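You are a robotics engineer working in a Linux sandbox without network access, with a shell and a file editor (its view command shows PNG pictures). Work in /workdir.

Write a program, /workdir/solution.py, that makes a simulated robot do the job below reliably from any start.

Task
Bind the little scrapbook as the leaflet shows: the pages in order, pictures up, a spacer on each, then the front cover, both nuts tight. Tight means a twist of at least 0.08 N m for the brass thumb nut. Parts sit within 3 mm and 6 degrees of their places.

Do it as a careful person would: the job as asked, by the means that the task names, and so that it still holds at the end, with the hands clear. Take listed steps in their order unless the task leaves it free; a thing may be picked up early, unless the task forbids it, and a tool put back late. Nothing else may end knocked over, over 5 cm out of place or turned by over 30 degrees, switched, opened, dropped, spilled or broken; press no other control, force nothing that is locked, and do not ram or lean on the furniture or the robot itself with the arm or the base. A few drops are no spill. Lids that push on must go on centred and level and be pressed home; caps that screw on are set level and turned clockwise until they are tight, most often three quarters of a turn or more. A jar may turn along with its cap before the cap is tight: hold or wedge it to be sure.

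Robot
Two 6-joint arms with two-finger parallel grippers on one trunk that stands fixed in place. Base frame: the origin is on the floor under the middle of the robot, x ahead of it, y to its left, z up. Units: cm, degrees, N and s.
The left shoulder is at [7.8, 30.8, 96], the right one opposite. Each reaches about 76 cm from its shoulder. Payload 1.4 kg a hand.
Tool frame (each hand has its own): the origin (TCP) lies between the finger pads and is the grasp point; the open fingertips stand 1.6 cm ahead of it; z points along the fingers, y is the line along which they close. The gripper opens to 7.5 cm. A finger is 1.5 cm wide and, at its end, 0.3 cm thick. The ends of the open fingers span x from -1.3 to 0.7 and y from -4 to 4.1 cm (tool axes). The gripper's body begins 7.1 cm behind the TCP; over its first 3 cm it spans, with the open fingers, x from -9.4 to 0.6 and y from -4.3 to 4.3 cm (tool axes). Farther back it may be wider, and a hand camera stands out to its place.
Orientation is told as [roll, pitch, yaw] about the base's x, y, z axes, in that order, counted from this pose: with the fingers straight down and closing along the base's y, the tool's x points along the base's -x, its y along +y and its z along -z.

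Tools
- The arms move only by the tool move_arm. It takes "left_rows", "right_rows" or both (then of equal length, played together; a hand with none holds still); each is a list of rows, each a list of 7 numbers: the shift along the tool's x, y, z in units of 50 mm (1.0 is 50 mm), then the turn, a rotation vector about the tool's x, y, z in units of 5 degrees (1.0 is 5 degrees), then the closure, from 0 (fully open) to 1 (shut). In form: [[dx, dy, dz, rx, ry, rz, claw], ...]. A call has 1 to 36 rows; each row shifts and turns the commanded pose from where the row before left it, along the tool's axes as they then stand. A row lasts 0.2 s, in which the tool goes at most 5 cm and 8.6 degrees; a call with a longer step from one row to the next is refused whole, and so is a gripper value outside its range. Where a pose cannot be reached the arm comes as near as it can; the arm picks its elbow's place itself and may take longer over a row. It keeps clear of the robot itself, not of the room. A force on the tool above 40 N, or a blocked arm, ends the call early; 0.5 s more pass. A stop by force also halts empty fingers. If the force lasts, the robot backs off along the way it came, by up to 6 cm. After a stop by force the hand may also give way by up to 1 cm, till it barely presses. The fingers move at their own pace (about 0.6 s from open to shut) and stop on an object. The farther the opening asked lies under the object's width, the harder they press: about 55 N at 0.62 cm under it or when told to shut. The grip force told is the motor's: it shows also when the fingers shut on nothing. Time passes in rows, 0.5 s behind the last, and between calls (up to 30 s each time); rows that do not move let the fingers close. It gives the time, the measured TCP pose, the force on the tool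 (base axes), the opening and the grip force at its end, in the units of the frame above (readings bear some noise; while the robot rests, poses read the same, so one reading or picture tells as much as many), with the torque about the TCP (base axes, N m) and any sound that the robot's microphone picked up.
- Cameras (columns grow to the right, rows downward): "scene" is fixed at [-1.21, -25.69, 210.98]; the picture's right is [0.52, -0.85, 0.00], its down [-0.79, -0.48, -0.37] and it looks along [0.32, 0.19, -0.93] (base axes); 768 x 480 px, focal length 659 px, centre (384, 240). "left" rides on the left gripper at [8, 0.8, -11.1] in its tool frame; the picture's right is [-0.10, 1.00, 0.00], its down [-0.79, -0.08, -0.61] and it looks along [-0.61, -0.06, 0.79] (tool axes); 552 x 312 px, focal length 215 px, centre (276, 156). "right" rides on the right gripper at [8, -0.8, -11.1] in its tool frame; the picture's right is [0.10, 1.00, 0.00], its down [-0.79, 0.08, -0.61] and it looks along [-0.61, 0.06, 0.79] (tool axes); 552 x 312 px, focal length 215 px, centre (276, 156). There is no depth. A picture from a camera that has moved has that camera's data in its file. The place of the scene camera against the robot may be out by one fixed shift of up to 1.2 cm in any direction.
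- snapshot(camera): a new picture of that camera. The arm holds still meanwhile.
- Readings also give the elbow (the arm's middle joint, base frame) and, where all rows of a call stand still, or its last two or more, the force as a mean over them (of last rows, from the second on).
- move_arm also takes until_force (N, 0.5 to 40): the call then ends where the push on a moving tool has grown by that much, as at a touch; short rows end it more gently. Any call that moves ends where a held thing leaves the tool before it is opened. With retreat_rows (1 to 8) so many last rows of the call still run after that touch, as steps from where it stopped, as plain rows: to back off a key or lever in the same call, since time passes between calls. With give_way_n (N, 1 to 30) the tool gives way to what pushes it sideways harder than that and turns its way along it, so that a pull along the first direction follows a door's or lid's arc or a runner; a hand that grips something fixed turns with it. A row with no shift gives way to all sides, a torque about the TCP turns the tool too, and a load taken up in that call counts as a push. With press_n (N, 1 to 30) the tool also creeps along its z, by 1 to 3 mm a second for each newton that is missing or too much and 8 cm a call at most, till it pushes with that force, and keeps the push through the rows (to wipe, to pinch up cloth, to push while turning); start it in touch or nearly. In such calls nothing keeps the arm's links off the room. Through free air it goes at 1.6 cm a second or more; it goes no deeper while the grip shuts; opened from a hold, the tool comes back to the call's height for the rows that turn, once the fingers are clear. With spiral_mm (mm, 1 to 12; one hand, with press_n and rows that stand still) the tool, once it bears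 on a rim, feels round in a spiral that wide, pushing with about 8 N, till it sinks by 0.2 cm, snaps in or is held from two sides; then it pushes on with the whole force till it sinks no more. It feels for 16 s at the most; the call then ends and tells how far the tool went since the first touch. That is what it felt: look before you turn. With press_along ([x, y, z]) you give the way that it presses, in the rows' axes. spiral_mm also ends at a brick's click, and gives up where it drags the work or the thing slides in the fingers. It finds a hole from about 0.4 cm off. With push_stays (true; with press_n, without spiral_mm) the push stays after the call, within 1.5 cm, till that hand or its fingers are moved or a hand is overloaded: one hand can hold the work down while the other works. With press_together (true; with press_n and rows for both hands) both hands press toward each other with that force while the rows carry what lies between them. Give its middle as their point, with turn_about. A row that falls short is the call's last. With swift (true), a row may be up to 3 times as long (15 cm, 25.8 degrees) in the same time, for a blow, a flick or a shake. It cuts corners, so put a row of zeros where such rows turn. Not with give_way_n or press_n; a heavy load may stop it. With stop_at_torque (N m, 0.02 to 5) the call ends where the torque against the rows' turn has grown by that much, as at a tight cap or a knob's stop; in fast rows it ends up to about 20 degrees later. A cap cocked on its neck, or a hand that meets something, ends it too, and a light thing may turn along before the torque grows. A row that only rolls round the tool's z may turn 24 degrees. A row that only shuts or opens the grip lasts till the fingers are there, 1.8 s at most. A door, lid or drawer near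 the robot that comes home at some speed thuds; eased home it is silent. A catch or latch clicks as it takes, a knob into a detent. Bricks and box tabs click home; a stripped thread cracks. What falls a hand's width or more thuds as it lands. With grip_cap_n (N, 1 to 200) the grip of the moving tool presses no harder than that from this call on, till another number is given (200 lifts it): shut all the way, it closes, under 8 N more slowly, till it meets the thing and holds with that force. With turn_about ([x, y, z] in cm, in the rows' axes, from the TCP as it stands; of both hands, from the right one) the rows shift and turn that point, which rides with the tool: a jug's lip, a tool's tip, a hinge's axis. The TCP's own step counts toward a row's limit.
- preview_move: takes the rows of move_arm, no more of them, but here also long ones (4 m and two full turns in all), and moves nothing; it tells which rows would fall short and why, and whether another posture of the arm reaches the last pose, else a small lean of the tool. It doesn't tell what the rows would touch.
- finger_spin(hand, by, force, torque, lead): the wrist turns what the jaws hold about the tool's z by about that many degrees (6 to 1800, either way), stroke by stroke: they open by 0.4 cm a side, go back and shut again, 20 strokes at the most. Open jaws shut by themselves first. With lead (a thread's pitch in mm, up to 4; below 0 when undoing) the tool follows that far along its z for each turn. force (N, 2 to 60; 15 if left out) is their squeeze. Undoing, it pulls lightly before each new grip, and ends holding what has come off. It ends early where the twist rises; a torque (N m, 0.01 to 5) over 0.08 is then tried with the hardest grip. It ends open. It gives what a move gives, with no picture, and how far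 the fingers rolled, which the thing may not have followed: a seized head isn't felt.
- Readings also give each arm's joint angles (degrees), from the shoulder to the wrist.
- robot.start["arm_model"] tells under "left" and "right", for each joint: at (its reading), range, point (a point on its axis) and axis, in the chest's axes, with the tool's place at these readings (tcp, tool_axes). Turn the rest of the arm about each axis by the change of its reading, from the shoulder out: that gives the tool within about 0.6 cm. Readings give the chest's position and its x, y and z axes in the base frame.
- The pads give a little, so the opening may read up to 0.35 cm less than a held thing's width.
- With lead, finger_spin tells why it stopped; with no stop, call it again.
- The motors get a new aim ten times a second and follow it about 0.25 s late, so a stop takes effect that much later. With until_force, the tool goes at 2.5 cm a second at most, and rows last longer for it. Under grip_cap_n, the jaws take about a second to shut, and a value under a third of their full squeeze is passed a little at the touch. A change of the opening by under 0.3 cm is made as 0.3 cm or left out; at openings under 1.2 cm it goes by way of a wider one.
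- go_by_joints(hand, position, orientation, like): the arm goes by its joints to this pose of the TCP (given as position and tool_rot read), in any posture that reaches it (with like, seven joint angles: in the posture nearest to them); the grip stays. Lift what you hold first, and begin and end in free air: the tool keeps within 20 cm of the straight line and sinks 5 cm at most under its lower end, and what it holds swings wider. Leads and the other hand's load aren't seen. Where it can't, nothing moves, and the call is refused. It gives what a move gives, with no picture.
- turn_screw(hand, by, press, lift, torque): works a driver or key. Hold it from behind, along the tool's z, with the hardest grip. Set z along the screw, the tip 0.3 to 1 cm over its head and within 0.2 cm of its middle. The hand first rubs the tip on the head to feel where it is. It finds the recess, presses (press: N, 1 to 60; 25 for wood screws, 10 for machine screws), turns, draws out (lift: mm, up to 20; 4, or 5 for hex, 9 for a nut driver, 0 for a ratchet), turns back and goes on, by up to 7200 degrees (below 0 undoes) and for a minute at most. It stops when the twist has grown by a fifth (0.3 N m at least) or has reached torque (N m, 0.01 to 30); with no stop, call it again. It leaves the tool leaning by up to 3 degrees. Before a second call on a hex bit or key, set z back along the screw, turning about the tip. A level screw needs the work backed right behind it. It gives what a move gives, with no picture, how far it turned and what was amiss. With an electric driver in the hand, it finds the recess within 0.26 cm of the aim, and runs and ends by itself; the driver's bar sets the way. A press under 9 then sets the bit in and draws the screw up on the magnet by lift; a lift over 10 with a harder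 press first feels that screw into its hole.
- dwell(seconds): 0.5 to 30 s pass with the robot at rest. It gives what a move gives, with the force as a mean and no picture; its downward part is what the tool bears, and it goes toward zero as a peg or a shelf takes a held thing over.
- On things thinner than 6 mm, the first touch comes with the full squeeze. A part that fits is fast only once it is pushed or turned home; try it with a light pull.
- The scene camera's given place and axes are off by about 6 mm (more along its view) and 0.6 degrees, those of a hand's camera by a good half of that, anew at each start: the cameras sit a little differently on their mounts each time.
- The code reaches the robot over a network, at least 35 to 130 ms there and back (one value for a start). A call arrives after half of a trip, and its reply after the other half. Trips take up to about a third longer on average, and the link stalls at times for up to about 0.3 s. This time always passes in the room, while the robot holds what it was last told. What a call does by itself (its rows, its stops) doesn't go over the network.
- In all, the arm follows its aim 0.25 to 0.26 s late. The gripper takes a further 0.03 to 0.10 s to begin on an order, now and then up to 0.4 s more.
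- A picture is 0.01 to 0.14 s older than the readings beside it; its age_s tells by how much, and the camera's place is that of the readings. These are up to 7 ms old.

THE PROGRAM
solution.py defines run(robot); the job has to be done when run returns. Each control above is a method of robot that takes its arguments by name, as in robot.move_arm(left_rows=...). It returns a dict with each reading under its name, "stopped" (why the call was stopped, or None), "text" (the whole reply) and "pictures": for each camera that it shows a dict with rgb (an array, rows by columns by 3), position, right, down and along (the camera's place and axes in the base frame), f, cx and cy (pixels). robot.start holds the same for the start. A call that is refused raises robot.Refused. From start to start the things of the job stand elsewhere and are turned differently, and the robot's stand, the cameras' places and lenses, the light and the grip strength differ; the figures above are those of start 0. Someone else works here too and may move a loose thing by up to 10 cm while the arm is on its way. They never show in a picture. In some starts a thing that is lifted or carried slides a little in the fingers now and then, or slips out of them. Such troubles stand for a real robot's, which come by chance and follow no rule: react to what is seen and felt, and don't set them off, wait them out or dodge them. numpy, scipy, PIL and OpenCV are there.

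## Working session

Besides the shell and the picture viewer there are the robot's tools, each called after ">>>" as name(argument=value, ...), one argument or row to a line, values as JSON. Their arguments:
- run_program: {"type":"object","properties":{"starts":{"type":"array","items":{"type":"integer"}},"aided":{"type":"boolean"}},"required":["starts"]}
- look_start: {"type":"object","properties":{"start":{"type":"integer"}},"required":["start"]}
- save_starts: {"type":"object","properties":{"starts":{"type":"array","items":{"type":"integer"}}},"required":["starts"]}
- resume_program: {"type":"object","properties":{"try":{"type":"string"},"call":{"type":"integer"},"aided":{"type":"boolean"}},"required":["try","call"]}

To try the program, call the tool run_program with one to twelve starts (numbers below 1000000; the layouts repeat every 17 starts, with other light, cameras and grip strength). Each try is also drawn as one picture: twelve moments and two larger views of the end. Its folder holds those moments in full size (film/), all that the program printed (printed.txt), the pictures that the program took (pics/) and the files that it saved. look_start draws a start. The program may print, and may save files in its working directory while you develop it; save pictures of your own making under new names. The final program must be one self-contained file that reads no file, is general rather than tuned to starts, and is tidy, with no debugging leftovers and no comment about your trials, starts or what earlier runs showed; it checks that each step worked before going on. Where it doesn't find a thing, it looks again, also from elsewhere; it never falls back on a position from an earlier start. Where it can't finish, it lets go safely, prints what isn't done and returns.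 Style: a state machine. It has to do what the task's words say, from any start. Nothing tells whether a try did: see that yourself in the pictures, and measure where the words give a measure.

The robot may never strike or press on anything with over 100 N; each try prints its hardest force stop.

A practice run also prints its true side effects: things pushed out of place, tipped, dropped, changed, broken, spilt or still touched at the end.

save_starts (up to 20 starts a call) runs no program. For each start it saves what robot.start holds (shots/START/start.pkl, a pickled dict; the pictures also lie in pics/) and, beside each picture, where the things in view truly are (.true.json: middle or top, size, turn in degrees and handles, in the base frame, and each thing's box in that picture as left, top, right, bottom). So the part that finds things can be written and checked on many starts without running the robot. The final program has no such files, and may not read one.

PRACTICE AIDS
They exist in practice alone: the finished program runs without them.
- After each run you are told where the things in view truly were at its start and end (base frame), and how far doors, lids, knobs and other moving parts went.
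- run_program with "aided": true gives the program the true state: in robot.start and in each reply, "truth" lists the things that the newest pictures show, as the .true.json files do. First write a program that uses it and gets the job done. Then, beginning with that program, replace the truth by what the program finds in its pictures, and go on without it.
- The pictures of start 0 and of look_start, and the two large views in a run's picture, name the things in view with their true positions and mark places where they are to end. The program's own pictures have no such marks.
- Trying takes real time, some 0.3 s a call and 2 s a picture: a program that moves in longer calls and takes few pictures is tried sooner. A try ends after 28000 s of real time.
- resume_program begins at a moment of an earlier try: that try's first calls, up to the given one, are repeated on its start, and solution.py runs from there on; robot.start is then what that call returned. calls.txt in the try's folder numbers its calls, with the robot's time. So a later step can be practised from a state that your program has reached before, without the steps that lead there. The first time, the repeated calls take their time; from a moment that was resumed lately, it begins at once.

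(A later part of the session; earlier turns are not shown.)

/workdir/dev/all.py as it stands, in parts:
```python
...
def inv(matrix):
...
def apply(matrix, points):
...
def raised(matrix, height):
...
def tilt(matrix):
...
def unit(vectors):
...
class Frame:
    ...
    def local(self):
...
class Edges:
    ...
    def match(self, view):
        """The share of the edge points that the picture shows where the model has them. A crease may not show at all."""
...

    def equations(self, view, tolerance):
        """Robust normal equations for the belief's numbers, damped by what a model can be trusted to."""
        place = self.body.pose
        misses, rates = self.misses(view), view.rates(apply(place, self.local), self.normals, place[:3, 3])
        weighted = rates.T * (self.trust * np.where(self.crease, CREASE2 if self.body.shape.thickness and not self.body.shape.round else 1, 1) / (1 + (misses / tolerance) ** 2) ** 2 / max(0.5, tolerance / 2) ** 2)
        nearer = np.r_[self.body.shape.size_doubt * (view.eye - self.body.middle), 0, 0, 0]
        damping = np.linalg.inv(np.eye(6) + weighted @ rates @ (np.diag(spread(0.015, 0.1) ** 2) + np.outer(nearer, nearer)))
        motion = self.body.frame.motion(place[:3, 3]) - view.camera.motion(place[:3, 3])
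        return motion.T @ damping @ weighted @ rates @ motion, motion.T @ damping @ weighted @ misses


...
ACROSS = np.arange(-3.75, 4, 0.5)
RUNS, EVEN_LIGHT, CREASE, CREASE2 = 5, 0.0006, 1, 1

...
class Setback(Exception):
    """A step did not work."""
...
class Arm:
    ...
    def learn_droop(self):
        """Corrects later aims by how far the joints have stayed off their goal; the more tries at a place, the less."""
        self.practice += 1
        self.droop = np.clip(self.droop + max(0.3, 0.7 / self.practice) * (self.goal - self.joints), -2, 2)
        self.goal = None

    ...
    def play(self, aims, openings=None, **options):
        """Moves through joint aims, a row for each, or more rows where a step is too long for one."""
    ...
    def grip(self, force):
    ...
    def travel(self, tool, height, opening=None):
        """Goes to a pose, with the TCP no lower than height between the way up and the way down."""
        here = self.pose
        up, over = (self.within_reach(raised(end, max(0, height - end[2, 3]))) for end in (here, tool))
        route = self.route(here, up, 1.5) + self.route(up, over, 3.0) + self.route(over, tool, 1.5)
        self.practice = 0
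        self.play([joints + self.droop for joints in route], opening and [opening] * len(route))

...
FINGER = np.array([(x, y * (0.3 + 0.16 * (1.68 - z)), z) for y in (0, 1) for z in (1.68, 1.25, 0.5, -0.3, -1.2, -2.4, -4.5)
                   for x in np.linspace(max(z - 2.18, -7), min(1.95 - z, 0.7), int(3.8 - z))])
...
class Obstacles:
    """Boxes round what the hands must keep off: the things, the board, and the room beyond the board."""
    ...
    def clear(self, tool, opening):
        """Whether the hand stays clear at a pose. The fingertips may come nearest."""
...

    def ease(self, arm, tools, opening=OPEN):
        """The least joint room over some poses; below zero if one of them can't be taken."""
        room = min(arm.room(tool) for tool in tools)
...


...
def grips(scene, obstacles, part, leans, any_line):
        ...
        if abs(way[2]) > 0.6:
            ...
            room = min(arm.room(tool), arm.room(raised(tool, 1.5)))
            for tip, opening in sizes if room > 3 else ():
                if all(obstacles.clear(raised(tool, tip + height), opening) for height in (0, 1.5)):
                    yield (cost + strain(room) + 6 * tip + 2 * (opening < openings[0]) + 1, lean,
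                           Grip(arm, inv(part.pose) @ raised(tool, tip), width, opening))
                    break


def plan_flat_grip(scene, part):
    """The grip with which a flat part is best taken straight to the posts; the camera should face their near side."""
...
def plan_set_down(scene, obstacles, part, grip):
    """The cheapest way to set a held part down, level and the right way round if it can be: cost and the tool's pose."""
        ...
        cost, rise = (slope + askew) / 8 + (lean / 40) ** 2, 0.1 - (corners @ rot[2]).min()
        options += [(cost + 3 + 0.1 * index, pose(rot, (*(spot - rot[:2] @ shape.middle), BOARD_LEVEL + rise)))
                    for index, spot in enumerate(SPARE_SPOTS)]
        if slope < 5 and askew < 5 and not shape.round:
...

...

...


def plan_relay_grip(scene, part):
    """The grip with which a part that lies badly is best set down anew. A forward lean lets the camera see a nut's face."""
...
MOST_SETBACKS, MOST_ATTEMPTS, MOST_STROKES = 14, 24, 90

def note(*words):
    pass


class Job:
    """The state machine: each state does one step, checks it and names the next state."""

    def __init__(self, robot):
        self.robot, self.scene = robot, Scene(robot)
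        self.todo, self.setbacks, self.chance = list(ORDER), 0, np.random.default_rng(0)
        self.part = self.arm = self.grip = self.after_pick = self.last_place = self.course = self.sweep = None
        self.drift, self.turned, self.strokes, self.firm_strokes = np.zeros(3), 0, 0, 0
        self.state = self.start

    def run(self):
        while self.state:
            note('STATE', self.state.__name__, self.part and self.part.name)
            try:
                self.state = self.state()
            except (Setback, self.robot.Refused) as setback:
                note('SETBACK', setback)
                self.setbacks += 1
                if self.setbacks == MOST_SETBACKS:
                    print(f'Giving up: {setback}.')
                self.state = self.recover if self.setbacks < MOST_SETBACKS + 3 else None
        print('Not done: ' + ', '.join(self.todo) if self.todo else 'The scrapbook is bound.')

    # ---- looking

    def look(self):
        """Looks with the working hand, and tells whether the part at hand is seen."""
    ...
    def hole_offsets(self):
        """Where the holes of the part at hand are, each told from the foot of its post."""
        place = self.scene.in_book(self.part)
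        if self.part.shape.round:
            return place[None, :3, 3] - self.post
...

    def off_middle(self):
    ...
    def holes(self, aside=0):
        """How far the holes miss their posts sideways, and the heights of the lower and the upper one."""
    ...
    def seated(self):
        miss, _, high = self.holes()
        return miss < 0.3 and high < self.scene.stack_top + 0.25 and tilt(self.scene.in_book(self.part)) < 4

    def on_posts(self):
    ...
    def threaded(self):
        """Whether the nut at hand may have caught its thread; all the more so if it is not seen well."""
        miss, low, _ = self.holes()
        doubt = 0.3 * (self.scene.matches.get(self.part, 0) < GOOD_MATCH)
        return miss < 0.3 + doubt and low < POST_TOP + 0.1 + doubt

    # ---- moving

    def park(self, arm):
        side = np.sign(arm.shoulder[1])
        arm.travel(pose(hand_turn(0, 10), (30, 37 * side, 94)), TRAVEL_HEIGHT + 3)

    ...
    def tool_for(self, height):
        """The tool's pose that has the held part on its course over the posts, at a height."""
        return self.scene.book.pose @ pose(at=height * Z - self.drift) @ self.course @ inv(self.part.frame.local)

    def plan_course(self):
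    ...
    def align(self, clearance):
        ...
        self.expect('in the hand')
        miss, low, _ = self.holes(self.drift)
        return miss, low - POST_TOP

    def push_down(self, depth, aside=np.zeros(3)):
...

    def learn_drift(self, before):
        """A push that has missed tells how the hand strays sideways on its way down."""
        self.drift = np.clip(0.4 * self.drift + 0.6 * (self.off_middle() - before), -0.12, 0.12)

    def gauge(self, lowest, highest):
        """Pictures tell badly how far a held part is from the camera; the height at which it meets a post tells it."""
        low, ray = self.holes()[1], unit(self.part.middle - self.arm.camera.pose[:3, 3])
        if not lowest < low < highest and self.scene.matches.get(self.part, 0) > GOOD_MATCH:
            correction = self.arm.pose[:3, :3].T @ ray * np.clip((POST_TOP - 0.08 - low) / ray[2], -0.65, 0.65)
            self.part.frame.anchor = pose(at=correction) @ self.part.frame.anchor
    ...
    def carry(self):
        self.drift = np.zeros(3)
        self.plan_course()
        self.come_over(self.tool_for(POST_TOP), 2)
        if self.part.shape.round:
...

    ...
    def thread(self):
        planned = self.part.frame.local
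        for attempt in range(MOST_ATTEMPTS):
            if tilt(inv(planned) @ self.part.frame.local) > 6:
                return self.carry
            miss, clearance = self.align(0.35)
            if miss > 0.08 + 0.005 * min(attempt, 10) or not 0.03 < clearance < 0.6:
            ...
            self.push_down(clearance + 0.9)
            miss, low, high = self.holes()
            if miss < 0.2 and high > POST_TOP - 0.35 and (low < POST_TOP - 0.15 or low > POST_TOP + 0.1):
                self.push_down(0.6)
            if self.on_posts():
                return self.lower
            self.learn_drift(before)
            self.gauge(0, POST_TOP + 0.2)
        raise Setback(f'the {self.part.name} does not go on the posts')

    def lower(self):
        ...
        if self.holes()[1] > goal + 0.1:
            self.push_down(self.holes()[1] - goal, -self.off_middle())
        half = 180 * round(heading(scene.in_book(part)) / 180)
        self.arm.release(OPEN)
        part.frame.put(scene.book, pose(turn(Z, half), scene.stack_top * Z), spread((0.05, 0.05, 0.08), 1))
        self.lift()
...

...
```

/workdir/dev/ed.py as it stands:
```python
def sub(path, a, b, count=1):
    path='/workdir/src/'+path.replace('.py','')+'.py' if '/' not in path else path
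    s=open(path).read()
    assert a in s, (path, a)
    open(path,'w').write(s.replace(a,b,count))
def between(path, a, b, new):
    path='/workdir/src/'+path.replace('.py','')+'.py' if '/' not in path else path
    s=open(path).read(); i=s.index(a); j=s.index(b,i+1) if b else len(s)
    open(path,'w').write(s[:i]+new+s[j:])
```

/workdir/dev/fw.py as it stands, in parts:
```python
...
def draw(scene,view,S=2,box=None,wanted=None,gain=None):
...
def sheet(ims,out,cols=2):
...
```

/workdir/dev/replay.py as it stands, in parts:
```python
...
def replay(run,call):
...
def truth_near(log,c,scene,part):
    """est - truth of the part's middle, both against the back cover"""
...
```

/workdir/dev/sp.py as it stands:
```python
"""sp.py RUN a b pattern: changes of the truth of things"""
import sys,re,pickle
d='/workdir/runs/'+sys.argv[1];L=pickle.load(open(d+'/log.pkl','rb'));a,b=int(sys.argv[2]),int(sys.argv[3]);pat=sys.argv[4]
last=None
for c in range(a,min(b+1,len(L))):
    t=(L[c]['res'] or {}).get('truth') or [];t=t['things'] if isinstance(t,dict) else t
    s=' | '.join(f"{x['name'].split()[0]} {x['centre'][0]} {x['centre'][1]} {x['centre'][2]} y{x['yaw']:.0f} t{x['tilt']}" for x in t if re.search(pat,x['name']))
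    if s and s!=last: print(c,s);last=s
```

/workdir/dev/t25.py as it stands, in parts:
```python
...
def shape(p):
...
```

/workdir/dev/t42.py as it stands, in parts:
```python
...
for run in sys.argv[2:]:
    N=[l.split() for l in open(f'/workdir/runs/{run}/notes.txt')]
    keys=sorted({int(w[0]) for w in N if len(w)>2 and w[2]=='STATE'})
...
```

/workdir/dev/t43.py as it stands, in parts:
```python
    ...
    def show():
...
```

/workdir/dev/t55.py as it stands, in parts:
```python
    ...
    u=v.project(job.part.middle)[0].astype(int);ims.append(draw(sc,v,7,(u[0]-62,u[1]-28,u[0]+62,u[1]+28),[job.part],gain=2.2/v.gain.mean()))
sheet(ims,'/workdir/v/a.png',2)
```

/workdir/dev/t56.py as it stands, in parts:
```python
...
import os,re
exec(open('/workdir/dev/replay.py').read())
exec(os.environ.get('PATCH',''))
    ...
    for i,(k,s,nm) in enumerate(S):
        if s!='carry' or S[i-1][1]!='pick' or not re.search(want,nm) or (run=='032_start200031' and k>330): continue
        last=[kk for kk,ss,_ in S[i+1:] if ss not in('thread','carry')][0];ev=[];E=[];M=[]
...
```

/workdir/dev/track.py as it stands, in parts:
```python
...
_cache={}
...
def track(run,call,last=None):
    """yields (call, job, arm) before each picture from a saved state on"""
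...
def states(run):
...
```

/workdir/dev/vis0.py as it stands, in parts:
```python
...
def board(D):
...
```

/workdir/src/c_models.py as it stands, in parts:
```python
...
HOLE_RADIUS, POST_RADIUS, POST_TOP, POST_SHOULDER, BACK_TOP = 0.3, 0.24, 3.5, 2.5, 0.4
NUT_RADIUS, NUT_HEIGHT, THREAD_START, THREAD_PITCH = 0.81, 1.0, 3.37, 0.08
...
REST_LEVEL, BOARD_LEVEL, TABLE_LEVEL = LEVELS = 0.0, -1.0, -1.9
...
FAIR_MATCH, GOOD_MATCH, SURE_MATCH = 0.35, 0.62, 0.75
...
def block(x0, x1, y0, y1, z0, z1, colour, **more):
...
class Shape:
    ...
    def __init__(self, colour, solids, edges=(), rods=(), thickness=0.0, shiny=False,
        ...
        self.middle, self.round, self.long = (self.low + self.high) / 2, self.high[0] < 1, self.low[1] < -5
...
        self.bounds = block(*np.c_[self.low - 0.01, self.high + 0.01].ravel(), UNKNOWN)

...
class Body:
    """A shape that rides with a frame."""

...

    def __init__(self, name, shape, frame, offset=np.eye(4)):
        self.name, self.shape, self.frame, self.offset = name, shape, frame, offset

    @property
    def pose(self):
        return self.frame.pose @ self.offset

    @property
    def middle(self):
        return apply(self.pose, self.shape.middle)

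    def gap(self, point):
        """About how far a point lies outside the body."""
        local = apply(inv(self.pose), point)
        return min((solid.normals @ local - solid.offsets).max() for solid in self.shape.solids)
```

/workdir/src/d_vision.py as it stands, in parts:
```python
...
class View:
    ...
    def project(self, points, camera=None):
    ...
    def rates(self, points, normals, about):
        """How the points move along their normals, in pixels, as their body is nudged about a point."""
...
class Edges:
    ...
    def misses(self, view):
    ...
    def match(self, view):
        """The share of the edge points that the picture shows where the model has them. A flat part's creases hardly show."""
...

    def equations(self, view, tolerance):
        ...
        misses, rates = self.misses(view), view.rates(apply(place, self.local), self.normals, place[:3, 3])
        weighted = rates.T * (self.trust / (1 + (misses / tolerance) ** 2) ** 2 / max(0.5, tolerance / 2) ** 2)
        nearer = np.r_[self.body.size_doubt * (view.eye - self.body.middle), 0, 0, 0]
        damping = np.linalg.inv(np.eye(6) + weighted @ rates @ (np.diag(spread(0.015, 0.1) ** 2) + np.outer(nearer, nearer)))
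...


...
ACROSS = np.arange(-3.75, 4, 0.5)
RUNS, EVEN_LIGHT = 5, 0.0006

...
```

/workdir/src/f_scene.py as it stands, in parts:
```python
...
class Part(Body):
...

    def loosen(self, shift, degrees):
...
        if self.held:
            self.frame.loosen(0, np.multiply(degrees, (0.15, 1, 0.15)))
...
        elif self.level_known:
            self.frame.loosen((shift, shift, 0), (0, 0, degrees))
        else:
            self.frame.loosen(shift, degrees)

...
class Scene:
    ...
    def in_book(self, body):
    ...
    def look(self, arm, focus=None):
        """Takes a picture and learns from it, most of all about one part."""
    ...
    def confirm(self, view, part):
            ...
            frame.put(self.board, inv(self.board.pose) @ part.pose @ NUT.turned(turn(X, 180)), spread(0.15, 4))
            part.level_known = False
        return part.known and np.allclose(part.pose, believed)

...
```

```bash
cd /workdir && grep -n "CREASE" src/*.py | cut -c1-170 && python3 - <<'E'
exec(open('/workdir/dev/ed.py').read())
sub('d_vision','weighted = rates.T * (self.trust * np.where(self.crease, CREASE2 if self.body.shape.thickness and not self.body.shape.round else 1, 1) / ','weighted = rates.T * (self.trust / ')
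sub('d_vision','RUNS, EVEN_LIGHT, CREASE, CREASE2 = 5, 0.0006, 1, 1','RUNS, EVEN_LIGHT = 5, 0.0006')
sub('d_vision','''A crease may not show at all."""
        return np.average((self.trust > 0.25) & (np.abs(self.misses(view)) < 1.0), weights=np.where(self.crease, CREASE if self.body.shape.thickness and not self.body.shape.round else 1, 1))
''','''A flat part's creases hardly show."""
        weights = np.where(self.crease & self.body.shape.flat, 0.2, 1)
        return np.average((self.trust > 0.25) & (np.abs(self.misses(view)) < 1.0), weights=weights)
''')
sub('d_vision','self.body.shape.size_doubt *','self.body.size_doubt *')
sub('c_models','''        self.bounds = block(''','''        self.flat = 0 < thickness < NUT_HEIGHT
        self.bounds = block(''')
sub('c_models','''    """A shape that rides with a frame."""

''','''    """A shape that rides with a frame."""

    size_doubt = 0.0

''')
sub('f_scene','''    def loosen(self, shift, degrees):
        """Allows for a motion of the part: between the pads of a hand, on what it lies on, or freely."""
        degrees = degrees * (0.2 if self.shape.round else 1)
        if self.held:
            self.frame.loosen(0, np.multiply(degrees, (0.15, 1, 0.15)))
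            if self.shape.round:
                self.frame.loosen(np.multiply(shift, (0.2, 0.2, 1)), 0, self.frame.parent.pose[:3, :3].T)
            else:
                self.frame.loosen(np.multiply(shift, (1, 0.1, 1)), 0)
''','''    @property
    def size_doubt(self):
        """The ends of a held spacer hardly show against the fingers."""
        return self.shape.size_doubt + 0.03 * (self.held and self.name == 'spacer')

    def loosen(self, shift, degrees):
        """Allows for a motion of the part: between the pads of a hand, mostly downward; on what it lies on; or freely."""
        degrees = degrees * (0.2 if self.shape.round else 0.4 if self.held and not self.shape.long else 1)
        if self.held:
            self.frame.loosen(0, np.multiply(degrees, (0.15, 1, 0.15)))
            self.frame.loosen(np.multiply(shift, (0.22, 0.22, 1)), 0, self.frame.parent.pose[:3, :3].T)
''')
E
cat > dev/t57.py <<'E'
"""t57.py RUNS: outcomes of threading pushes from the notes"""
import sys,re,numpy as np
np.set_printoptions(precision=2,suppress=True,linewidth=170)
rows=[]
for run in sys.argv[1:]:
    st=nm=None;last=None;cur=None;ep=0
    for l in open(f'/workdir/runs/{run}/notes.txt'):
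        w=l.replace('[',' ').replace(']',' ').split()
        if len(w)<4: continue
        if w[2]=='STATE':
            if cur: cur['ok']=w[3]=='lower';rows.append(cur);cur=None
            st=w[3];nm=w[4];ep+=st=='pick'
        if st!='thread': continue
        if w[2]=='holes':
            h=[float(x) for x in w[3:9]]
            if cur and int(w[0])<=cur['c']+2: cur['after'].append(h) if not cur['after'] or cur['lc']!=w[0] else None;cur['lc']=w[0]
            elif cur: cur['ok']=False;rows.append(cur);cur=None
            if not cur: last=h
        if w[2]=='push':
            if cur and w[3]=='0.60': cur['c']=int(w[0])
            else: cur=dict(run=run,ep=ep,nm=nm,c=int(w[0]),before=last,after=[])
rows=[r for r in rows if r['after']]
import pickle;pickle.dump(rows,open('/workdir/v/pushes.pkl','wb'))
low=lambda h:h[2]-h[3]/2
for ok in (True,False):
    R=[r for r in rows if r['ok']==ok];print('ok' if ok else 'failed',len(R),'second pushes',sum(len(r['after'])>1 for r in R))
    print(' first low',np.percentile([low(r['after'][0]) for r in R],[0,5,25,50,75,95,100]),'last low',np.percentile([low(r['after'][-1]) for r in R],[0,5,25,50,75,95,100]))
    print(' force',np.percentile([r['after'][0][5] for r in R],[0,5,25,50,75,95,100]),'stray',np.percentile([np.hypot(*np.subtract(r['after'][0],r['before'])[:2]) for r in R],[5,25,50,75,95]))
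eps={}
for r in rows: eps.setdefault((r['run'],r['ep'],r['nm']),[]).append(r)
print('pushes per episode',np.bincount([len(v) for v in eps.values()]))
for k,v in eps.items():
    F=[r for r in v if not r['ok']]
    if len(F)>1: A=np.array([r['after'][-1] for r in F]);print(k[0][:3],k[0][-2:],k[2],len(F),'before',np.mean([r['before'][:2] for r in F],0),'after',A[:,:2].mean(0),A[:,:2].std(0),'low',(A[:,2]-A[:,3]/2).mean().round(2),(A[:,2]-A[:,3]/2).std().round(2),'roll',A[:,3].mean().round(2),'ok',v[-1]['ok'] and np.array(v[-1]['after'][-1][:2]))
print('single fails',np.array([[*v[0]['after'][-1][:2],low(v[0]['after'][-1])] for v in eps.values() if len(v)==2]).T)
E
python3 dev/t57.py $(ls runs | grep -E '^0(29|30|31|32)' | grep -v 031_start200031)
```

```text
src/d_vision.py:90:        return np.average((self.trust > 0.25) & (np.abs(self.misses(view)) < 1.0), weights=np.where(self.crease, CREASE if self.body.shape.thickness an
src/d_vision.py:96:        weighted = rates.T * (self.trust * np.where(self.crease, CREASE2 if self.body.shape.thickness and not self.body.shape.round else 1, 1) / (1 + (
src/d_vision.py:119:RUNS, EVEN_LIGHT, CREASE, CREASE2 = 5, 0.0006, 1, 1
ok 167 second pushes 26
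 first low [2.46 2.55 2.67 2.76 2.9  3.15 3.26] last low [2.04 2.38 2.61 2.71 2.81 2.96 3.12]
 force [-0.3  -0.1   0.4   0.7   1.1   2.54  5.6 ] stray [0.01 0.04 0.07 0.1  0.15]
failed 144 second pushes 18
 first low [2.83 3.26 3.44 3.5  3.54 3.58 3.9 ] last low [2.65 3.25 3.44 3.5  3.54 3.58 3.92]
 force [-0.6   2.25  3.4   4.35  5.    6.7   7.6 ] stray [0.02 0.06 0.09 0.13 0.17]
pushes per episode [  0 110  41  12   2   1   0   0   0   0   0   1   0   0   0   0   0   0   1   0   0   0   0   0   0   0   0   0   0   0   0   0   0   0   0   0   0   0   0   0   0   1]
029 22 green 2 before [0.06 0.01] after [ 0.12 -0.03] [0.01 0.02] low 3.5 0.03 roll 0.18 ok [-0.    0.07]
029 23 spacer 4 before [ 0. -0.] after [0.04 0.09] [0.04 0.13] low 3.6 0.28 roll 0.07 ok [-0.02  0.01]
029 23 spacer 3 before [-0.02 -0.  ] after [-0.04  0.03] [0.08 0.1 ] low 3.49 0.02 roll 0.0 ok [0.03 0.09]
030 28 pink 17 before [-0.02  0.01] after [-0.02  0.02] [0.07 0.04] low 3.57 0.02 roll 0.01 ok [0.06 0.04]
030 28 spacer 2 before [0.03 0.03] after [-0.03  0.08] [0.06 0.03] low 3.54 0.01 roll 0.2 ok [0.16 0.21]
030 34 spacer 2 before [0.01 0.06] after [0.08 0.15] [0.03 0.03] low 3.45 0.0 roll 0.0 ok False
031 24 green 3 before [ 0.02 -0.02] after [ 0.08 -0.04] [0.03 0.01] low 3.46 0.01 roll 0.2 ok [-0.09  0.09]
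031 33 green 2 before [-0.03  0.01] after [0.04 0.01] [0.07 0.01] low 3.44 0.01 roll 0.18 ok [-0.06  0.03]
031 34 spacer 2 before [-0.05 -0.01] after [-0.05  0.01] [0.1  0.05] low 3.45 0.04 roll 0.02 ok [0.07 0.02]
031 35 spacer 2 before [ 0.01 -0.06] after [ 0.05 -0.  ] [0.06 0.06] low 3.46 0.01 roll 0.2 ok [-0.03  0.06]
032 31 spacer 10 before [ 0.05 -0.01] after [ 0.04 -0.  ] [0.06 0.1 ] low 3.26 0.03 roll 0.01 ok [0.02 0.17]
032 31 yellow 2 before [ 0.   -0.01] after [ 0.11 -0.06] [0.   0.04] low 3.46 0.02 roll 0.0 ok [-0.02  0.07]
032 31 spacer 2 before [ 0.01 -0.03] after [0.04 0.04] [0.08 0.03] low 3.26 0.0 roll 0.02 ok [0.01 0.06]
032 37 green 41 before [-0.02 -0.01] after [-0.02 -0.01] [0.09 0.06] low 3.53 0.02 roll 0.19 ok False
032 37 pink 2 before [ 0.03 -0.01] after [ 0.07 -0.01] [0.04 0.02] low 3.51 0.03 roll 0.37 ok [ 0.05 -0.  ]
032 42 pink 2 before [ 0.03 -0.03] after [ 0.08 -0.04] [0.04 0.01] low 3.49 0.01 roll 0.2 ok [-0.04  0.07]
032 46 spacer 2 before [ 0.07 -0.02] after [ 0.12 -0.03] [0.01 0.  ] low 3.43 0.02 roll 0.0 ok [0.02 0.03]
032 46 spacer 2 before [0.08 0.04] after [0.12 0.03] [0.04 0.02] low 3.45 0.01 roll 0.02 ok [-0.   -0.05]
032 47 blue 2 before [-0.01 -0.  ] after [ 0.08 -0.03] [0.   0.06] low 3.46 0.01 roll 0.19 ok [-0.01 -0.01]
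single fails [[ 0.1  -0.16  0.12  0.07  0.1   0.16  0.16  0.16  0.08  0.11  0.09  0.14  0.17 -0.03  0.1   0.14  0.15  0.11  0.09  0.09  0.1   0.18  0.13  0.09  0.09  0.16  0.15
   0.11  0.12  0.06  0.15  0.1   0.09  0.09  0.11  0.14  0.1   0.13  0.2   0.09  0.11]
 [ 0.13  0.03  0.03  0.04 -0.04 -0.03 -0.02  0.02  0.07 -0.    0.04  0.04  0.01 -0.04  0.12 -0.04  0.17  0.02  0.06  0.1   0.16  0.13  0.11  0.01 -0.01 -0.02  0.01
   0.02  0.08  0.12  0.09  0.02 -0.08  0.11 -0.02 -0.07  0.02 -0.08 -0.02  0.11 -0.06]
 [ 3.58  3.48  3.45  3.23  3.44  3.47  3.48  3.51  3.41  3.42  3.41  3.5   3.51  3.54  3.45  3.49  3.42  3.4   3.39  3.37  3.38  3.44  3.39  3.42  2.65  3.54  3.5
   3.37  3.47  3.37  3.48  3.44  3.42  3.21  3.47  3.5   3.45  3.46  3.54  3.41  3.46]]
```

```bash
cd /workdir && cat > dev/t58.py <<'E'
exec(open('/workdir/dev/replay.py').read())
rows=pickle.load(open('/workdir/v/pushes.pkl','rb'))
first={}
for r in rows: first.setdefault((r['run'],r['ep']),r)
for nm in ('spacer|front','blue|yellow|green|pink'):
    R=[r for r in first.values() if r['nm'] in nm]
    for ok in (0,1):
        S=np.array([np.subtract(r['after'][0],r['before'])[:2] for r in R if r['ok']==ok]);print(nm,ok,len(S),'stray',S.mean(0),S.std(0),'before',np.mean([r['before'][:2] for r in R if r['ok']==ok],0),'after',np.mean([r['after'][0][:2] for r in R if r['ok']==ok],0))
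ims=[]
for run,nm in (('032_start200037','green'),('030_start200028','pink')):
    R=[r for r in rows if r['run']==run and r['nm']==nm and not r['ok']];c0=R[0]['c']
    k=max(kk for kk,s,_ in states(run) if s=='thread' and kk<=c0);E=[]
    for c,job,arm in track(run,k,R[6]['c']+2):
        sc=job.scene;log=_cache[run][0];v=sc.look(arm,job.part)
        if c in [r['c']+2 for r in R]:
            e=truth_near(log,c,sc,job.part);E.append(e[0]);t=log[c]['res']['truth']
            if len(ims)%2==0 and len(E)==1 or len(E)==4:
                u=v.project(job.part.pose[:3,3])[0].astype(int);ims.append(draw(sc,v,6,(u[0]-70,u[1]-50,u[0]+70,u[1]+35),gain=1.8/v.gain.mean()))
                print(c,job.hole_offsets().ravel(),rel(sc.book.local),rel(sc.in_book(job.part)),{b.name:round(float(m),2) for b,m in sc.matches.items()},[(x['name'][:5],x['centre'],x['yaw'],x['tilt']) for x in t if 'back' in x['name'] or nm in x['name']])
    print(np.mean(E,0))
sheet(ims,'/workdir/v/a.png',2)
E
export OMP_NUM_THREADS=1 OPENBLAS_NUM_THREADS=1; python3 dev/t58.py
```

```text
spacer|front 0 28 stray [0.05 0.07] [0.07 0.04] before [ 0.01 -0.01] after [0.06 0.06]
spacer|front 1 65 stray [-0.01  0.04] [0.06 0.04] before [ 0.01 -0.  ] after [-0.    0.04]
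blue|yellow|green|pink 0 31 stray [ 0.11 -0.02] [0.05 0.05] before [0.01 0.01] after [ 0.12 -0.01]
blue|yellow|green|pink 1 45 stray [0.04 0.03] [0.06 0.05] before [-0.   -0.01] after [0.04 0.02]
198 [-0.02 -0.01  3.5  -0.02  0.    3.68] [ 0.04 -0.03  0.02 -0.03  0.04  0.87] [-0.02 -0.    3.59 -4.25 -2.8   0.14] {'board': 1.0, 'cradle': 0.66, 'back': 1.0, 'posts': 0.54, 'rests': 1.0, 'blue page': 1.0, 'yellow page': 0.98, 'green page': 0.88, 'spacer': 0.97} [('green', [54.6, -10.1, 79.6], -89.0, 5), ('scrap', [54.6, -10.1, 77.1], -90.0, 0), ('green', [52.0, -10.0, 74.6], -90.0, 0)]
216 [-0.13 -0.13  3.52 -0.14 -0.12  3.71] [ 0.05 -0.05  0.01 -0.01  0.07  0.73] [-0.13 -0.12  3.62 -4.14 -2.99  0.02] {'board': 0.98, 'cradle': 0.64, 'back': 1.0, 'posts': 0.73, 'rests': 1.0, 'blue page': 1.0, 'yellow page': 1.0, 'green page': 0.88, 'spacer': 1.0} [('green', [54.5, -10.3, 79.6], -89.0, 5), ('scrap', [54.6, -10.1, 77.1], -90.0, 0), ('green', [52.0, -10.0, 74.6], -90.0, 0)]
[-0.04  0.09  0.04]
245 [-0.01 -0.03  3.55 -0.01 -0.03  3.56] [-0.55  0.   -0.02 -0.21 -0.46  0.05] [-0.01 -0.03  3.56 -1.29 -0.09  0.04] {'board': 1.0, 'cradle': 0.92, 'back': 0.77, 'posts': 0.53, 'rests': 1.0, 'blue page': 0.94, 'yellow page': 0.67, 'green page': 0.78, 'pink page': 0.99, 'spacer': 0.79} [('pink ', [48.9, 5.0, 79.3], -90.0, 1), ('scrap', [49.5, 5.0, 77.1], -90.0, 0)]
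261 [-0.04 -0.03  3.54 -0.04 -0.01  3.56] [-0.48 -0.01 -0.03 -0.32 -0.45 -0.05] [-0.04 -0.02  3.55 -0.93 -0.28  0.29] {'board': 1.0, 'cradle': 0.9, 'back': 0.85, 'posts': 0.62, 'rests': 1.0, 'blue page': 0.96, 'yellow page': 0.77, 'green page': 0.57, 'pink page': 1.0, 'spacer': 0.6} [('pink ', [49.0, 5.0, 79.2], -90.0, 1), ('scrap', [49.5, 5.0, 77.1], -90.0, 0)]
[0.52 0.01 0.07]
```

View /workdir/v/a.png

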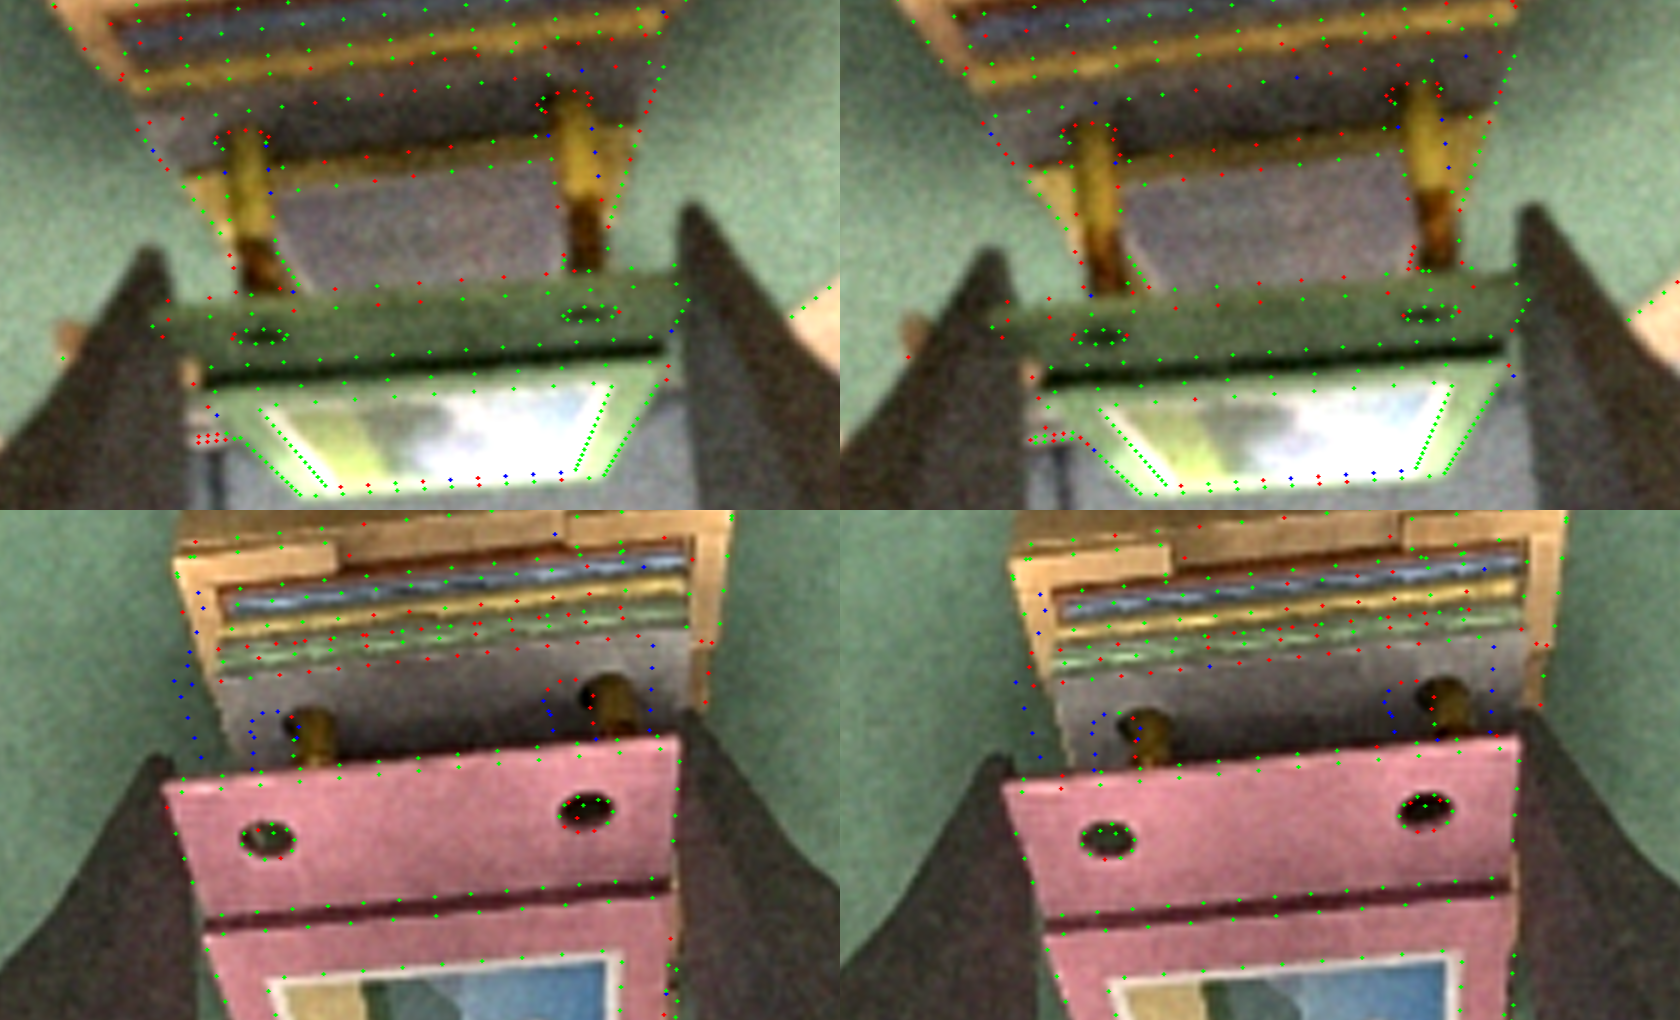

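```bash
cd /workdir && python3 - <<'E'
exec(open('/workdir/dev/ed.py').read())
sub('g_plan','''            for tip, opening in sizes if room > 3 else ():
                if all(obstacles.clear(raised(tool, tip + height), opening) for height in (0, 1.5)):
''','''            for tip, opening in sizes if room > 3 else ():
                if (all(obstacles.clear(raised(tool, tip + height), opening) for height in (0, 1.5))
                        and (part.frame.parent is scene.book or not obstacles.pinched(raised(tool, tip - 0.3), opening, width))):
''')
sub('g_plan','''    def ease(self, arm''','''    def pinched(self, tool, opening, width):
        """Whether the fingers, as they close to a width, meet something that the open ones straddle."""
        return self.clear(tool, opening) and not self.clear(tool, width - 0.2)

    def ease(self, arm''')
sub('h_job','''def note(*words):
    pass

''','''def note(*words):
    pass


class Aim:
    """What the pushes that miss the posts tell: how the hand strays on its way down, and how the pictures err.

    The error is kept as many guesses, spread most along the camera's ray.
    """

    def __init__(self, chance, ray=Z):
        self.guesses = chance.normal(size=(1500, 3)) * 0.06 + chance.normal(size=(1500, 1)) * 0.17 * ray
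        self.weights, self.stray, self.error = np.ones(1500), np.zeros(3), np.zeros(3)

    @staticmethod
    def caught(offsets):
        return np.exp(-(np.hypot(offsets[..., 0], offsets[..., 1]) / 0.12) ** 3)

    def strayed(self, by):
        self.stray = np.clip(0.4 * self.stray + 0.6 * by, -0.12, 0.12)

    def blocked(self, hole):
        """Takes in that a hole has come down on a post's tip, and picks the error that now is the best bet."""
        places = hole - self.error + self.guesses
        self.weights = self.weights ** 0.93 * (1.1 - self.caught(places))
        odds = self.weights * (0.05 + np.exp(-0.5 * ((places[:, 2] - POST_TOP + 0.03) / 0.07) ** 2))
        bets = odds * self.caught(self.guesses[:400, None] - self.guesses)
        self.error = np.average(self.guesses, axis=0, weights=bets[bets.sum(1).argmax()])

''')
sub('h_job','''        self.drift, self.turned, self.strokes, self.firm_strokes = np.zeros(3), 0, 0, 0
''','''        self.aim, self.turned, self.strokes, self.firm_strokes = Aim(self.chance), 0, 0, 0
''')
sub('h_job','''        place = self.scene.in_book(self.part)
        if self.part.shape.round:''','''        place = pose(at=self.aim.error * self.part.held) @ self.scene.in_book(self.part)
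        if self.part.shape.round:''')
sub('h_job','''        miss, _, high = self.holes()
        return miss < 0.3 and high < POST_TOP - 0.35
''','''        miss, low, high = self.holes()
        return miss < 0.3 and low < POST_TOP - 0.5 and high < POST_TOP - 0.35
''')
sub('h_job','pose(at=height * Z - self.drift)','pose(at=height * Z - self.aim.stray - self.aim.error)')
sub('h_job','self.holes(self.drift)','self.holes(self.aim.stray)')
sub('h_job','''    def learn_drift(self, before):
        """A push that has missed tells how the hand strays sideways on its way down."""
        self.drift = np.clip(0.4 * self.drift + 0.6 * (self.off_middle() - before), -0.12, 0.12)

    def gauge(self, lowest, highest):
        """Pictures tell badly how far a held part is from the camera; the height at which it meets a post tells it."""
        low, ray = self.holes()[1], unit(self.part.middle - self.arm.camera.pose[:3, 3])
        if not lowest < low < highest and self.scene.matches.get(self.part, 0) > GOOD_MATCH:
''','''    def ray(self):
        return unit(self.part.pose[:3, 3] - self.arm.camera.pose[:3, 3])

    def gauge_nut(self):
        """Pictures tell badly how far a held nut is from the camera; the height at which it meets its post tells it."""
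        low, ray = self.holes()[1], unit(self.part.middle - self.arm.camera.pose[:3, 3])
        if not THREAD_START - 0.18 < low < POST_TOP + 0.08 and self.scene.matches.get(self.part, 0) > GOOD_MATCH:
''')
sub('h_job','''    def ray(self):
        return unit(self.part.pose[:3, 3] - self.arm.camera.pose[:3, 3])

''','')
sub('h_job','''        self.drift = np.zeros(3)
        self.plan_course()
''','''        self.aim = Aim(self.chance)
        self.plan_course()
''')
sub('h_job','''        planned = self.part.frame.local
        for attempt in range(MOST_ATTEMPTS):
            if tilt(inv(planned) @ self.part.frame.local) > 6:
                return self.carry
''','''        planned, eye = self.part.frame.local, apply(inv(self.scene.book.pose) @ self.tool_for(POST_TOP), self.arm.camera.local[:3, 3])
        self.aim = Aim(self.chance, unit(POST_TOP * Z - eye))
        for attempt in range(MOST_ATTEMPTS):
            if tilt(inv(planned) @ self.part.frame.local) > 6:
                raise Setback(f'the {self.part.name} has tipped in the fingers')
''')
sub('h_job','''            miss, low, high = self.holes()
            if miss < 0.2 and high > POST_TOP - 0.35 and (low < POST_TOP - 0.15 or low > POST_TOP + 0.1):
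                self.push_down(0.6)
            if self.on_posts():
                return self.lower
            self.learn_drift(before)
            self.gauge(0, POST_TOP + 0.2)
''','''            miss, low, _ = self.holes()
            if miss < 0.2 and not self.on_posts() and not POST_TOP - 0.15 < low < POST_TOP + 0.1:
                self.push_down(0.6)
            if self.on_posts():
                return self.lower
            self.aim.strayed(self.off_middle() - before)
            self.aim.blocked(min(self.hole_offsets(), key=lambda hole: hole[2]))
            note('aim', self.aim.stray, self.aim.error)
''')
sub('h_job','''            self.push_down(self.holes()[1] - goal, -self.off_middle())
        half''','''            self.push_down(self.holes()[1] - goal, -self.off_middle())
        if self.holes()[1] > max(goal, POST_SHOULDER) + 0.4:
            raise Setback(f'the {part.name} does not slide down the posts')
        half''')
sub('h_job','''            self.learn_drift(before)
            self.gauge(THREAD_START - 0.18, POST_TOP + 0.08)
''','''            self.aim.strayed(self.off_middle() - before)
            self.gauge_nut()
''')
sub('h_job','''        part.level_known = False
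        if not part.shape.round and self.on_posts():''','''        part.level_known, self.aim = False, Aim(self.chance)
        if not part.shape.round and self.on_posts():''')
sub('h_job','''        self.aim = Aim(self.chance)
        self.plan_course()
''','''        self.plan_course()
''')
E
grep -n "drift" src/*.py; cat > dev/t59.py <<'E'
exec(open('/workdir/dev/replay.py').read())
rng=np.random.default_rng(1)
for name,ray,b in (('none',unit(np.array([0,.7,-.7])),(0,0,0)),('ray+',unit(np.array([0,.7,-.7])),(0,.3,-.3)),('ray-',unit(np.array([0,.7,-.7])),(0,-.4,.4)),('graz',unit(np.array([0,.93,-.35])),(.05,.22,-.06)),('side',unit(np.array([0,.7,-.7])),(.2,0,0)),('y only',unit(np.array([0,.7,-.7])),(0,.22,0))):
    N=[]
    for t in range(60):
        a=Aim(rng,ray)
        for n in range(1,40):
            est=-a.error+np.r_[rng.normal(size=2)*.055,0];true=est+b
            if np.hypot(*true[:2])<.11: break
            est[2]=3.48-b[2]+rng.normal()*.02;a.blocked(est+a.error)
        N.append(n)
    print(name,np.percentile(N,[50,75,90,100]))
job,r=replay('032_start200031',412);sc=job.scene;p=job.part
print(rel(p.frame.local),rel(job.grip.hold),job.arm.belief.mean[job.arm.offsets],rel(sc.board.pose),plan_set_down(sc,Obstacles(sc,p),p,job.grip._replace(hold=inv(p.frame.local)))[0])
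E
export OMP_NUM_THREADS=1 OPENBLAS_NUM_THREADS=1; python3 dev/t59.py
```

```text
none [1. 1. 1. 3.]
ray+ [3. 4. 5. 6.]
ray- [ 8.   11.25 14.5  37.  ]
graz [3. 4. 6. 9.]
side [14.5 22.  34.2 39. ]
y only [ 5.  6.  8. 12.]
[  -0.32    0.04    0.55  108.77 -106.95  -32.48] [   0.01   -0.39    1.54 -115.56  115.56   21.88] [ 0.25 -0.23  0.13  2.27 -1.48 -2.69] [48.73  0.05 75.4  -0.   -0.   -0.13] inf
```

```bash
cd /workdir && python3 - <<'E'
exec(open('/workdir/dev/ed.py').read())
sub('h_job','''        self.guesses = chance.normal(size=(1500, 3)) * 0.06 + chance.normal(size=(1500, 1)) * 0.17 * ray
''','''        self.guesses = chance.standard_t(4, (1500, 3)) * 0.07 + chance.standard_t(4, (1500, 1)) * 0.17 * ray
''')
sub('h_job','''        bets = odds * self.caught(self.guesses[:400, None] - self.guesses)
        self.error = np.average(self.guesses, axis=0, weights=bets[bets.sum(1).argmax()])
''','''        bets = odds * self.caught(self.guesses[:, None] - self.guesses)
        self.error = np.clip(np.average(self.guesses, axis=0, weights=bets[bets.sum(1).argmax()]), -0.5, 0.5)
''')
sub('e_arm','(self.goal - self.joints), -2, 2)','(self.goal - self.joints), -4.5, 4.5)')
sub('e_arm','''        self.practice = 0
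        self.play([joints''','''        self.droop, self.practice = np.clip(self.droop, -2, 2), 0
        self.play([joints''')
sub('g_plan','''        options += [(cost + 3 + 0.1 * index, pose(rot, (*(spot - rot[:2] @ shape.middle), BOARD_LEVEL + rise)))
''','''        drop = max(0, -rise - (apply(grip.hold, FINGER) @ rot[2]).min())
        options += [(cost + 3 + 10 * drop + 0.1 * index, pose(rot, (*(spot - rot[:2] @ shape.middle), BOARD_LEVEL + rise + drop)))
''')
E
cat >> dev/t59.py <<'E'
for run,c in (('032_start200031',349),('032_start200031',324),('032_start200036',126)):
    job,r=replay(run,c);sc=job.scene;p=job.part;t=time.time()
    g=plan_flat_grip(sc,p);print(c,rel(sc.in_book(p)),g and rel(g.hold));g=plan_relay_grip(sc,p);print(g and (g.arm.name,rel(g.hold),g.width,g.opening),time.time()-t)
E
export OMP_NUM_THREADS=1 OPENBLAS_NUM_THREADS=1; sed -i 's/range(60)/range(20)/' dev/t59.py; python3 dev/t59.py; python3 dev/tn.py 032_start200047 478 500 nut | cut -c1-150
```

```text
none [1. 1. 2. 2.]
ray+ [2. 3. 4. 5.]
ray- [5.   5.25 6.   7.  ]
graz [2.  4.  5.1 7. ]
side [ 8.5  10.25 13.1  21.  ]
y only [ 5.   7.   8.2 11. ]
[  -0.32    0.04    0.55  108.77 -106.95  -32.48] [   0.01   -0.39    1.54 -115.56  115.56   21.88] [ 0.25 -0.23  0.13  2.27 -1.48 -2.69] [48.73  0.05 75.4  -0.   -0.   -0.13] 12.920399910073044
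349 [-0.07 -1.34  1.68  2.69  4.17 -2.82] None
('right', array([ -0.45,  -0.  ,   1.65,  -0.  , 159.82,   0.  ]), np.float64(1.7), np.float64(4.1)) 0.31559300422668457
324 [-22.08  43.61  -1.35 -50.54  59.6  -69.45] None
('left', array([ -0.03,  -1.83,   0.48, -82.15,  82.15,  59.95]), np.float64(5.6), 7.5) 0.4142477512359619
126 [ 0.18  0.09  2.34  8.03 -0.96  0.27] [ -0.     0.77   1.34 104.11 104.11 -37.87]
('right', array([  -0.  ,   -7.99,    1.59, -127.27,  127.27,    0.03]), np.float64(5.6), 7.5) 0.2870299816131592
478 holes [.15 -.36 3.75] .00 .96 -.40 | [ 1.8 -0.3  4.3] y-41 t0 bk t0
480 holes [-.06 -.06 3.80] .00 .87 -.30 | [1.6 0.1 4.3] y-40 t0 bk t0
482 holes [-.01 .02 4.11] .00 .87 .30 | [1.7 0.2 4.6] y-40 t0 bk t0
484 holes [.33 .20 3.67] .00 .87 -.60 | [2.  0.4 4.2] y-40 t1 bk t0
486 holes [.33 .20 3.45] .00 .91 3.90 | [2.  0.4 4. ] y-40 t1 bk t0
488 FOLLOWED nut .65 .88 [.03 -.02 .06 -.00 -.01 .00] | [ 1.7 -0.   4.4] y-39 t2 bk t2
488 holes [.02 .02 3.80] .00 .88 -1.00 | [ 1.7 -0.   4.4] y-39 t2 bk t2
488 holes [-.10 -.09 3.80] .00 .88 -1.00 | [ 1.7 -0.   4.4] y-39 t2 bk t2
490 holes [-.13 .04 3.62] .00 .80 .60 | [ 1.7 -0.   4.2] y-39 t2 bk t2
492 holes [-.09 -.05 3.59] .00 .88 1.70 | [ 1.7 -0.   4.2] y-39 t2 bk t2
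492 holes [-.06 .22 3.42] .00 .88 1.70 | [ 1.7 -0.   4.2] y-39 t2 bk t2
493 twist 10.38 1.48 False .08 | [ 1.9 -0.   3.9] y-140 t0 bk t0
494 FOLLOWED nut .50 .86 [-.04 .03 -.09 .00 .01 -.00] | [ 1.9 -0.   3.9] y-140 t0 bk t0
494 holes [.33 -.16 3.20] .00 .86 -.50 | [ 1.9 -0.   3.9] y-140 t0 bk t0
495 twist -99.83 1.48 False -.04 | [1.7 0.1 3.9] y-39 t1 bk t0
495 SETBACK the nut has not caught its thread | [1.7 0.1 3.9] y-39 t1 bk t0
496 holes [.53 -.27 3.29] .00 .86 .50 | [1.7 0.1 3.9] y-39 t1 bk t0
```

```bash
cd /workdir && python3 dev/tn.py 032_start200047 496 520 nut 'course|scan|merit' | cut -c1-150 | head -30; python3 dev/sp.py 032_start200047 484 512 'nut|back' | cut -c1-160
```

```text
496 holes [.53 -.27 3.29] .00 .86 .50 | [1.7 0.1 3.9] y-39 t1 bk t0
499 STATE carry nut | [1.7 0.1 6.9] y-39 t1 bk t0
502 STATE set_nut nut | [1.5 0.1 6.8] y-39 t1 bk t0
504 holes [.91 -.93 4.21] .00 .59 -.40 | [ 2.6 -1.2  4.9] y-50 t2 bk t0
506 holes [.26 -.37 4.52] .00 .59 -.10 | [ 1.9 -0.6  5.2] y-49 t1 bk t0
508 holes [.08 -.06 4.29] .00 .59 .00 | [ 1.7 -0.3  5. ] y-49 t2 bk t0
510 holes [-.06 .02 4.12] .00 .64 -.70 | [ 1.6 -0.2  4.8] y-48 t1 bk t0
510 push 1.35 [.00 .00 .00] | [ 1.6 -0.2  4.8] y-48 t1 bk t0
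512 holes [.03 .10 3.28] .00 .55 4.80 | [ 1.7 -0.2  4. ] y-48 t1 bk t0
512 STATE start_thread nut | [ 1.7 -0.2  4. ] y-48 t1 bk t0
513 twist 9.31 1.48 False .04 | [ 1.9 -0.   3.9] y-138 t1 bk t1
514 FOLLOWED nut .45 .73 [-.06 .01 -.12 -.00 .00 .00] | [ 1.9 -0.   3.9] y-138 t1 bk t1
514 holes [.24 -.09 3.28] .00 .73 -.20 | [ 1.9 -0.   3.9] y-138 t1 bk t1
516 STATE reach_nut nut | [1.8 0.1 3.9] y-138 t0 bk t0
516 strokes right (9.0, -4.0) 4.00 [1.80 .00 3.37 .00 .00 .00] | [1.8 0.1 3.9] y-138 t0 bk t0
520 STATE regrip nut | [1.8 0.1 3.9] y-138 t0 bk t0
484 brass 56.5 -4.9 79.6 y-40 t1 | brass 54.1 -49.1 74.0 y-31 t0 | scrapbook 54.5 -10.0 77.1 y-90 t0
485 brass 56.5 -4.9 79.4 y-40 t1 | brass 54.1 -49.1 74.0 y-31 t0 | scrapbook 54.5 -10.0 77.1 y-90 t0
487 brass 56.1 -5.3 79.8 y-39 t2 | brass 54.1 -49.1 74.0 y-31 t0 | scrapbook 54.4 -10.0 77.5 y-89 t2
489 brass 56.1 -5.3 79.6 y-39 t2 | brass 54.1 -49.1 74.0 y-31 t0 | scrapbook 54.4 -10.0 77.3 y-89 t2
493 brass 56.4 -5.4 79.3 y-140 t0 | brass 54.1 -49.1 74.0 y-31 t0 | scrapbook 54.5 -10.1 77.2 y-90 t0
495 brass 56.2 -5.3 79.3 y-39 t1 | brass 54.1 -49.1 74.0 y-31 t0 | scrapbook 54.5 -10.1 77.1 y-90 t0
497 brass 56.0 -5.4 81.6 y-39 t0 | brass 54.1 -49.1 74.0 y-31 t0 | scrapbook 54.5 -10.1 77.1 y-90 t0
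498 brass 56.2 -5.3 82.3 y-39 t1 | brass 54.1 -49.1 74.0 y-31 t0 | scrapbook 54.5 -10.1 77.1 y-90 t0
500 brass 56.0 -5.3 82.2 y-39 t1 | brass 54.1 -49.1 74.0 y-31 t0 | scrapbook 54.5 -10.1 77.1 y-90 t0
503 brass 57.1 -6.6 80.3 y-50 t2 | brass 54.1 -49.1 74.0 y-31 t0 | scrapbook 54.5 -10.1 77.1 y-90 t0
505 brass 56.4 -6.0 80.6 y-49 t1 | brass 54.1 -49.1 74.0 y-31 t0 | scrapbook 54.5 -10.1 77.1 y-90 t0
507 brass 56.2 -5.7 80.4 y-49 t2 | brass 54.1 -49.1 74.0 y-31 t0 | scrapbook 54.5 -10.1 77.1 y-90 t0
509 brass 56.1 -5.6 80.2 y-48 t1 | brass 54.1 -49.1 74.0 y-31 t0 | scrapbook 54.5 -10.1 77.1 y-90 t0
511 brass 56.2 -5.6 79.4 y-48 t1 | brass 54.1 -49.1 74.0 y-31 t0 | scrapbook 54.5 -10.1 77.1 y-90 t0
```

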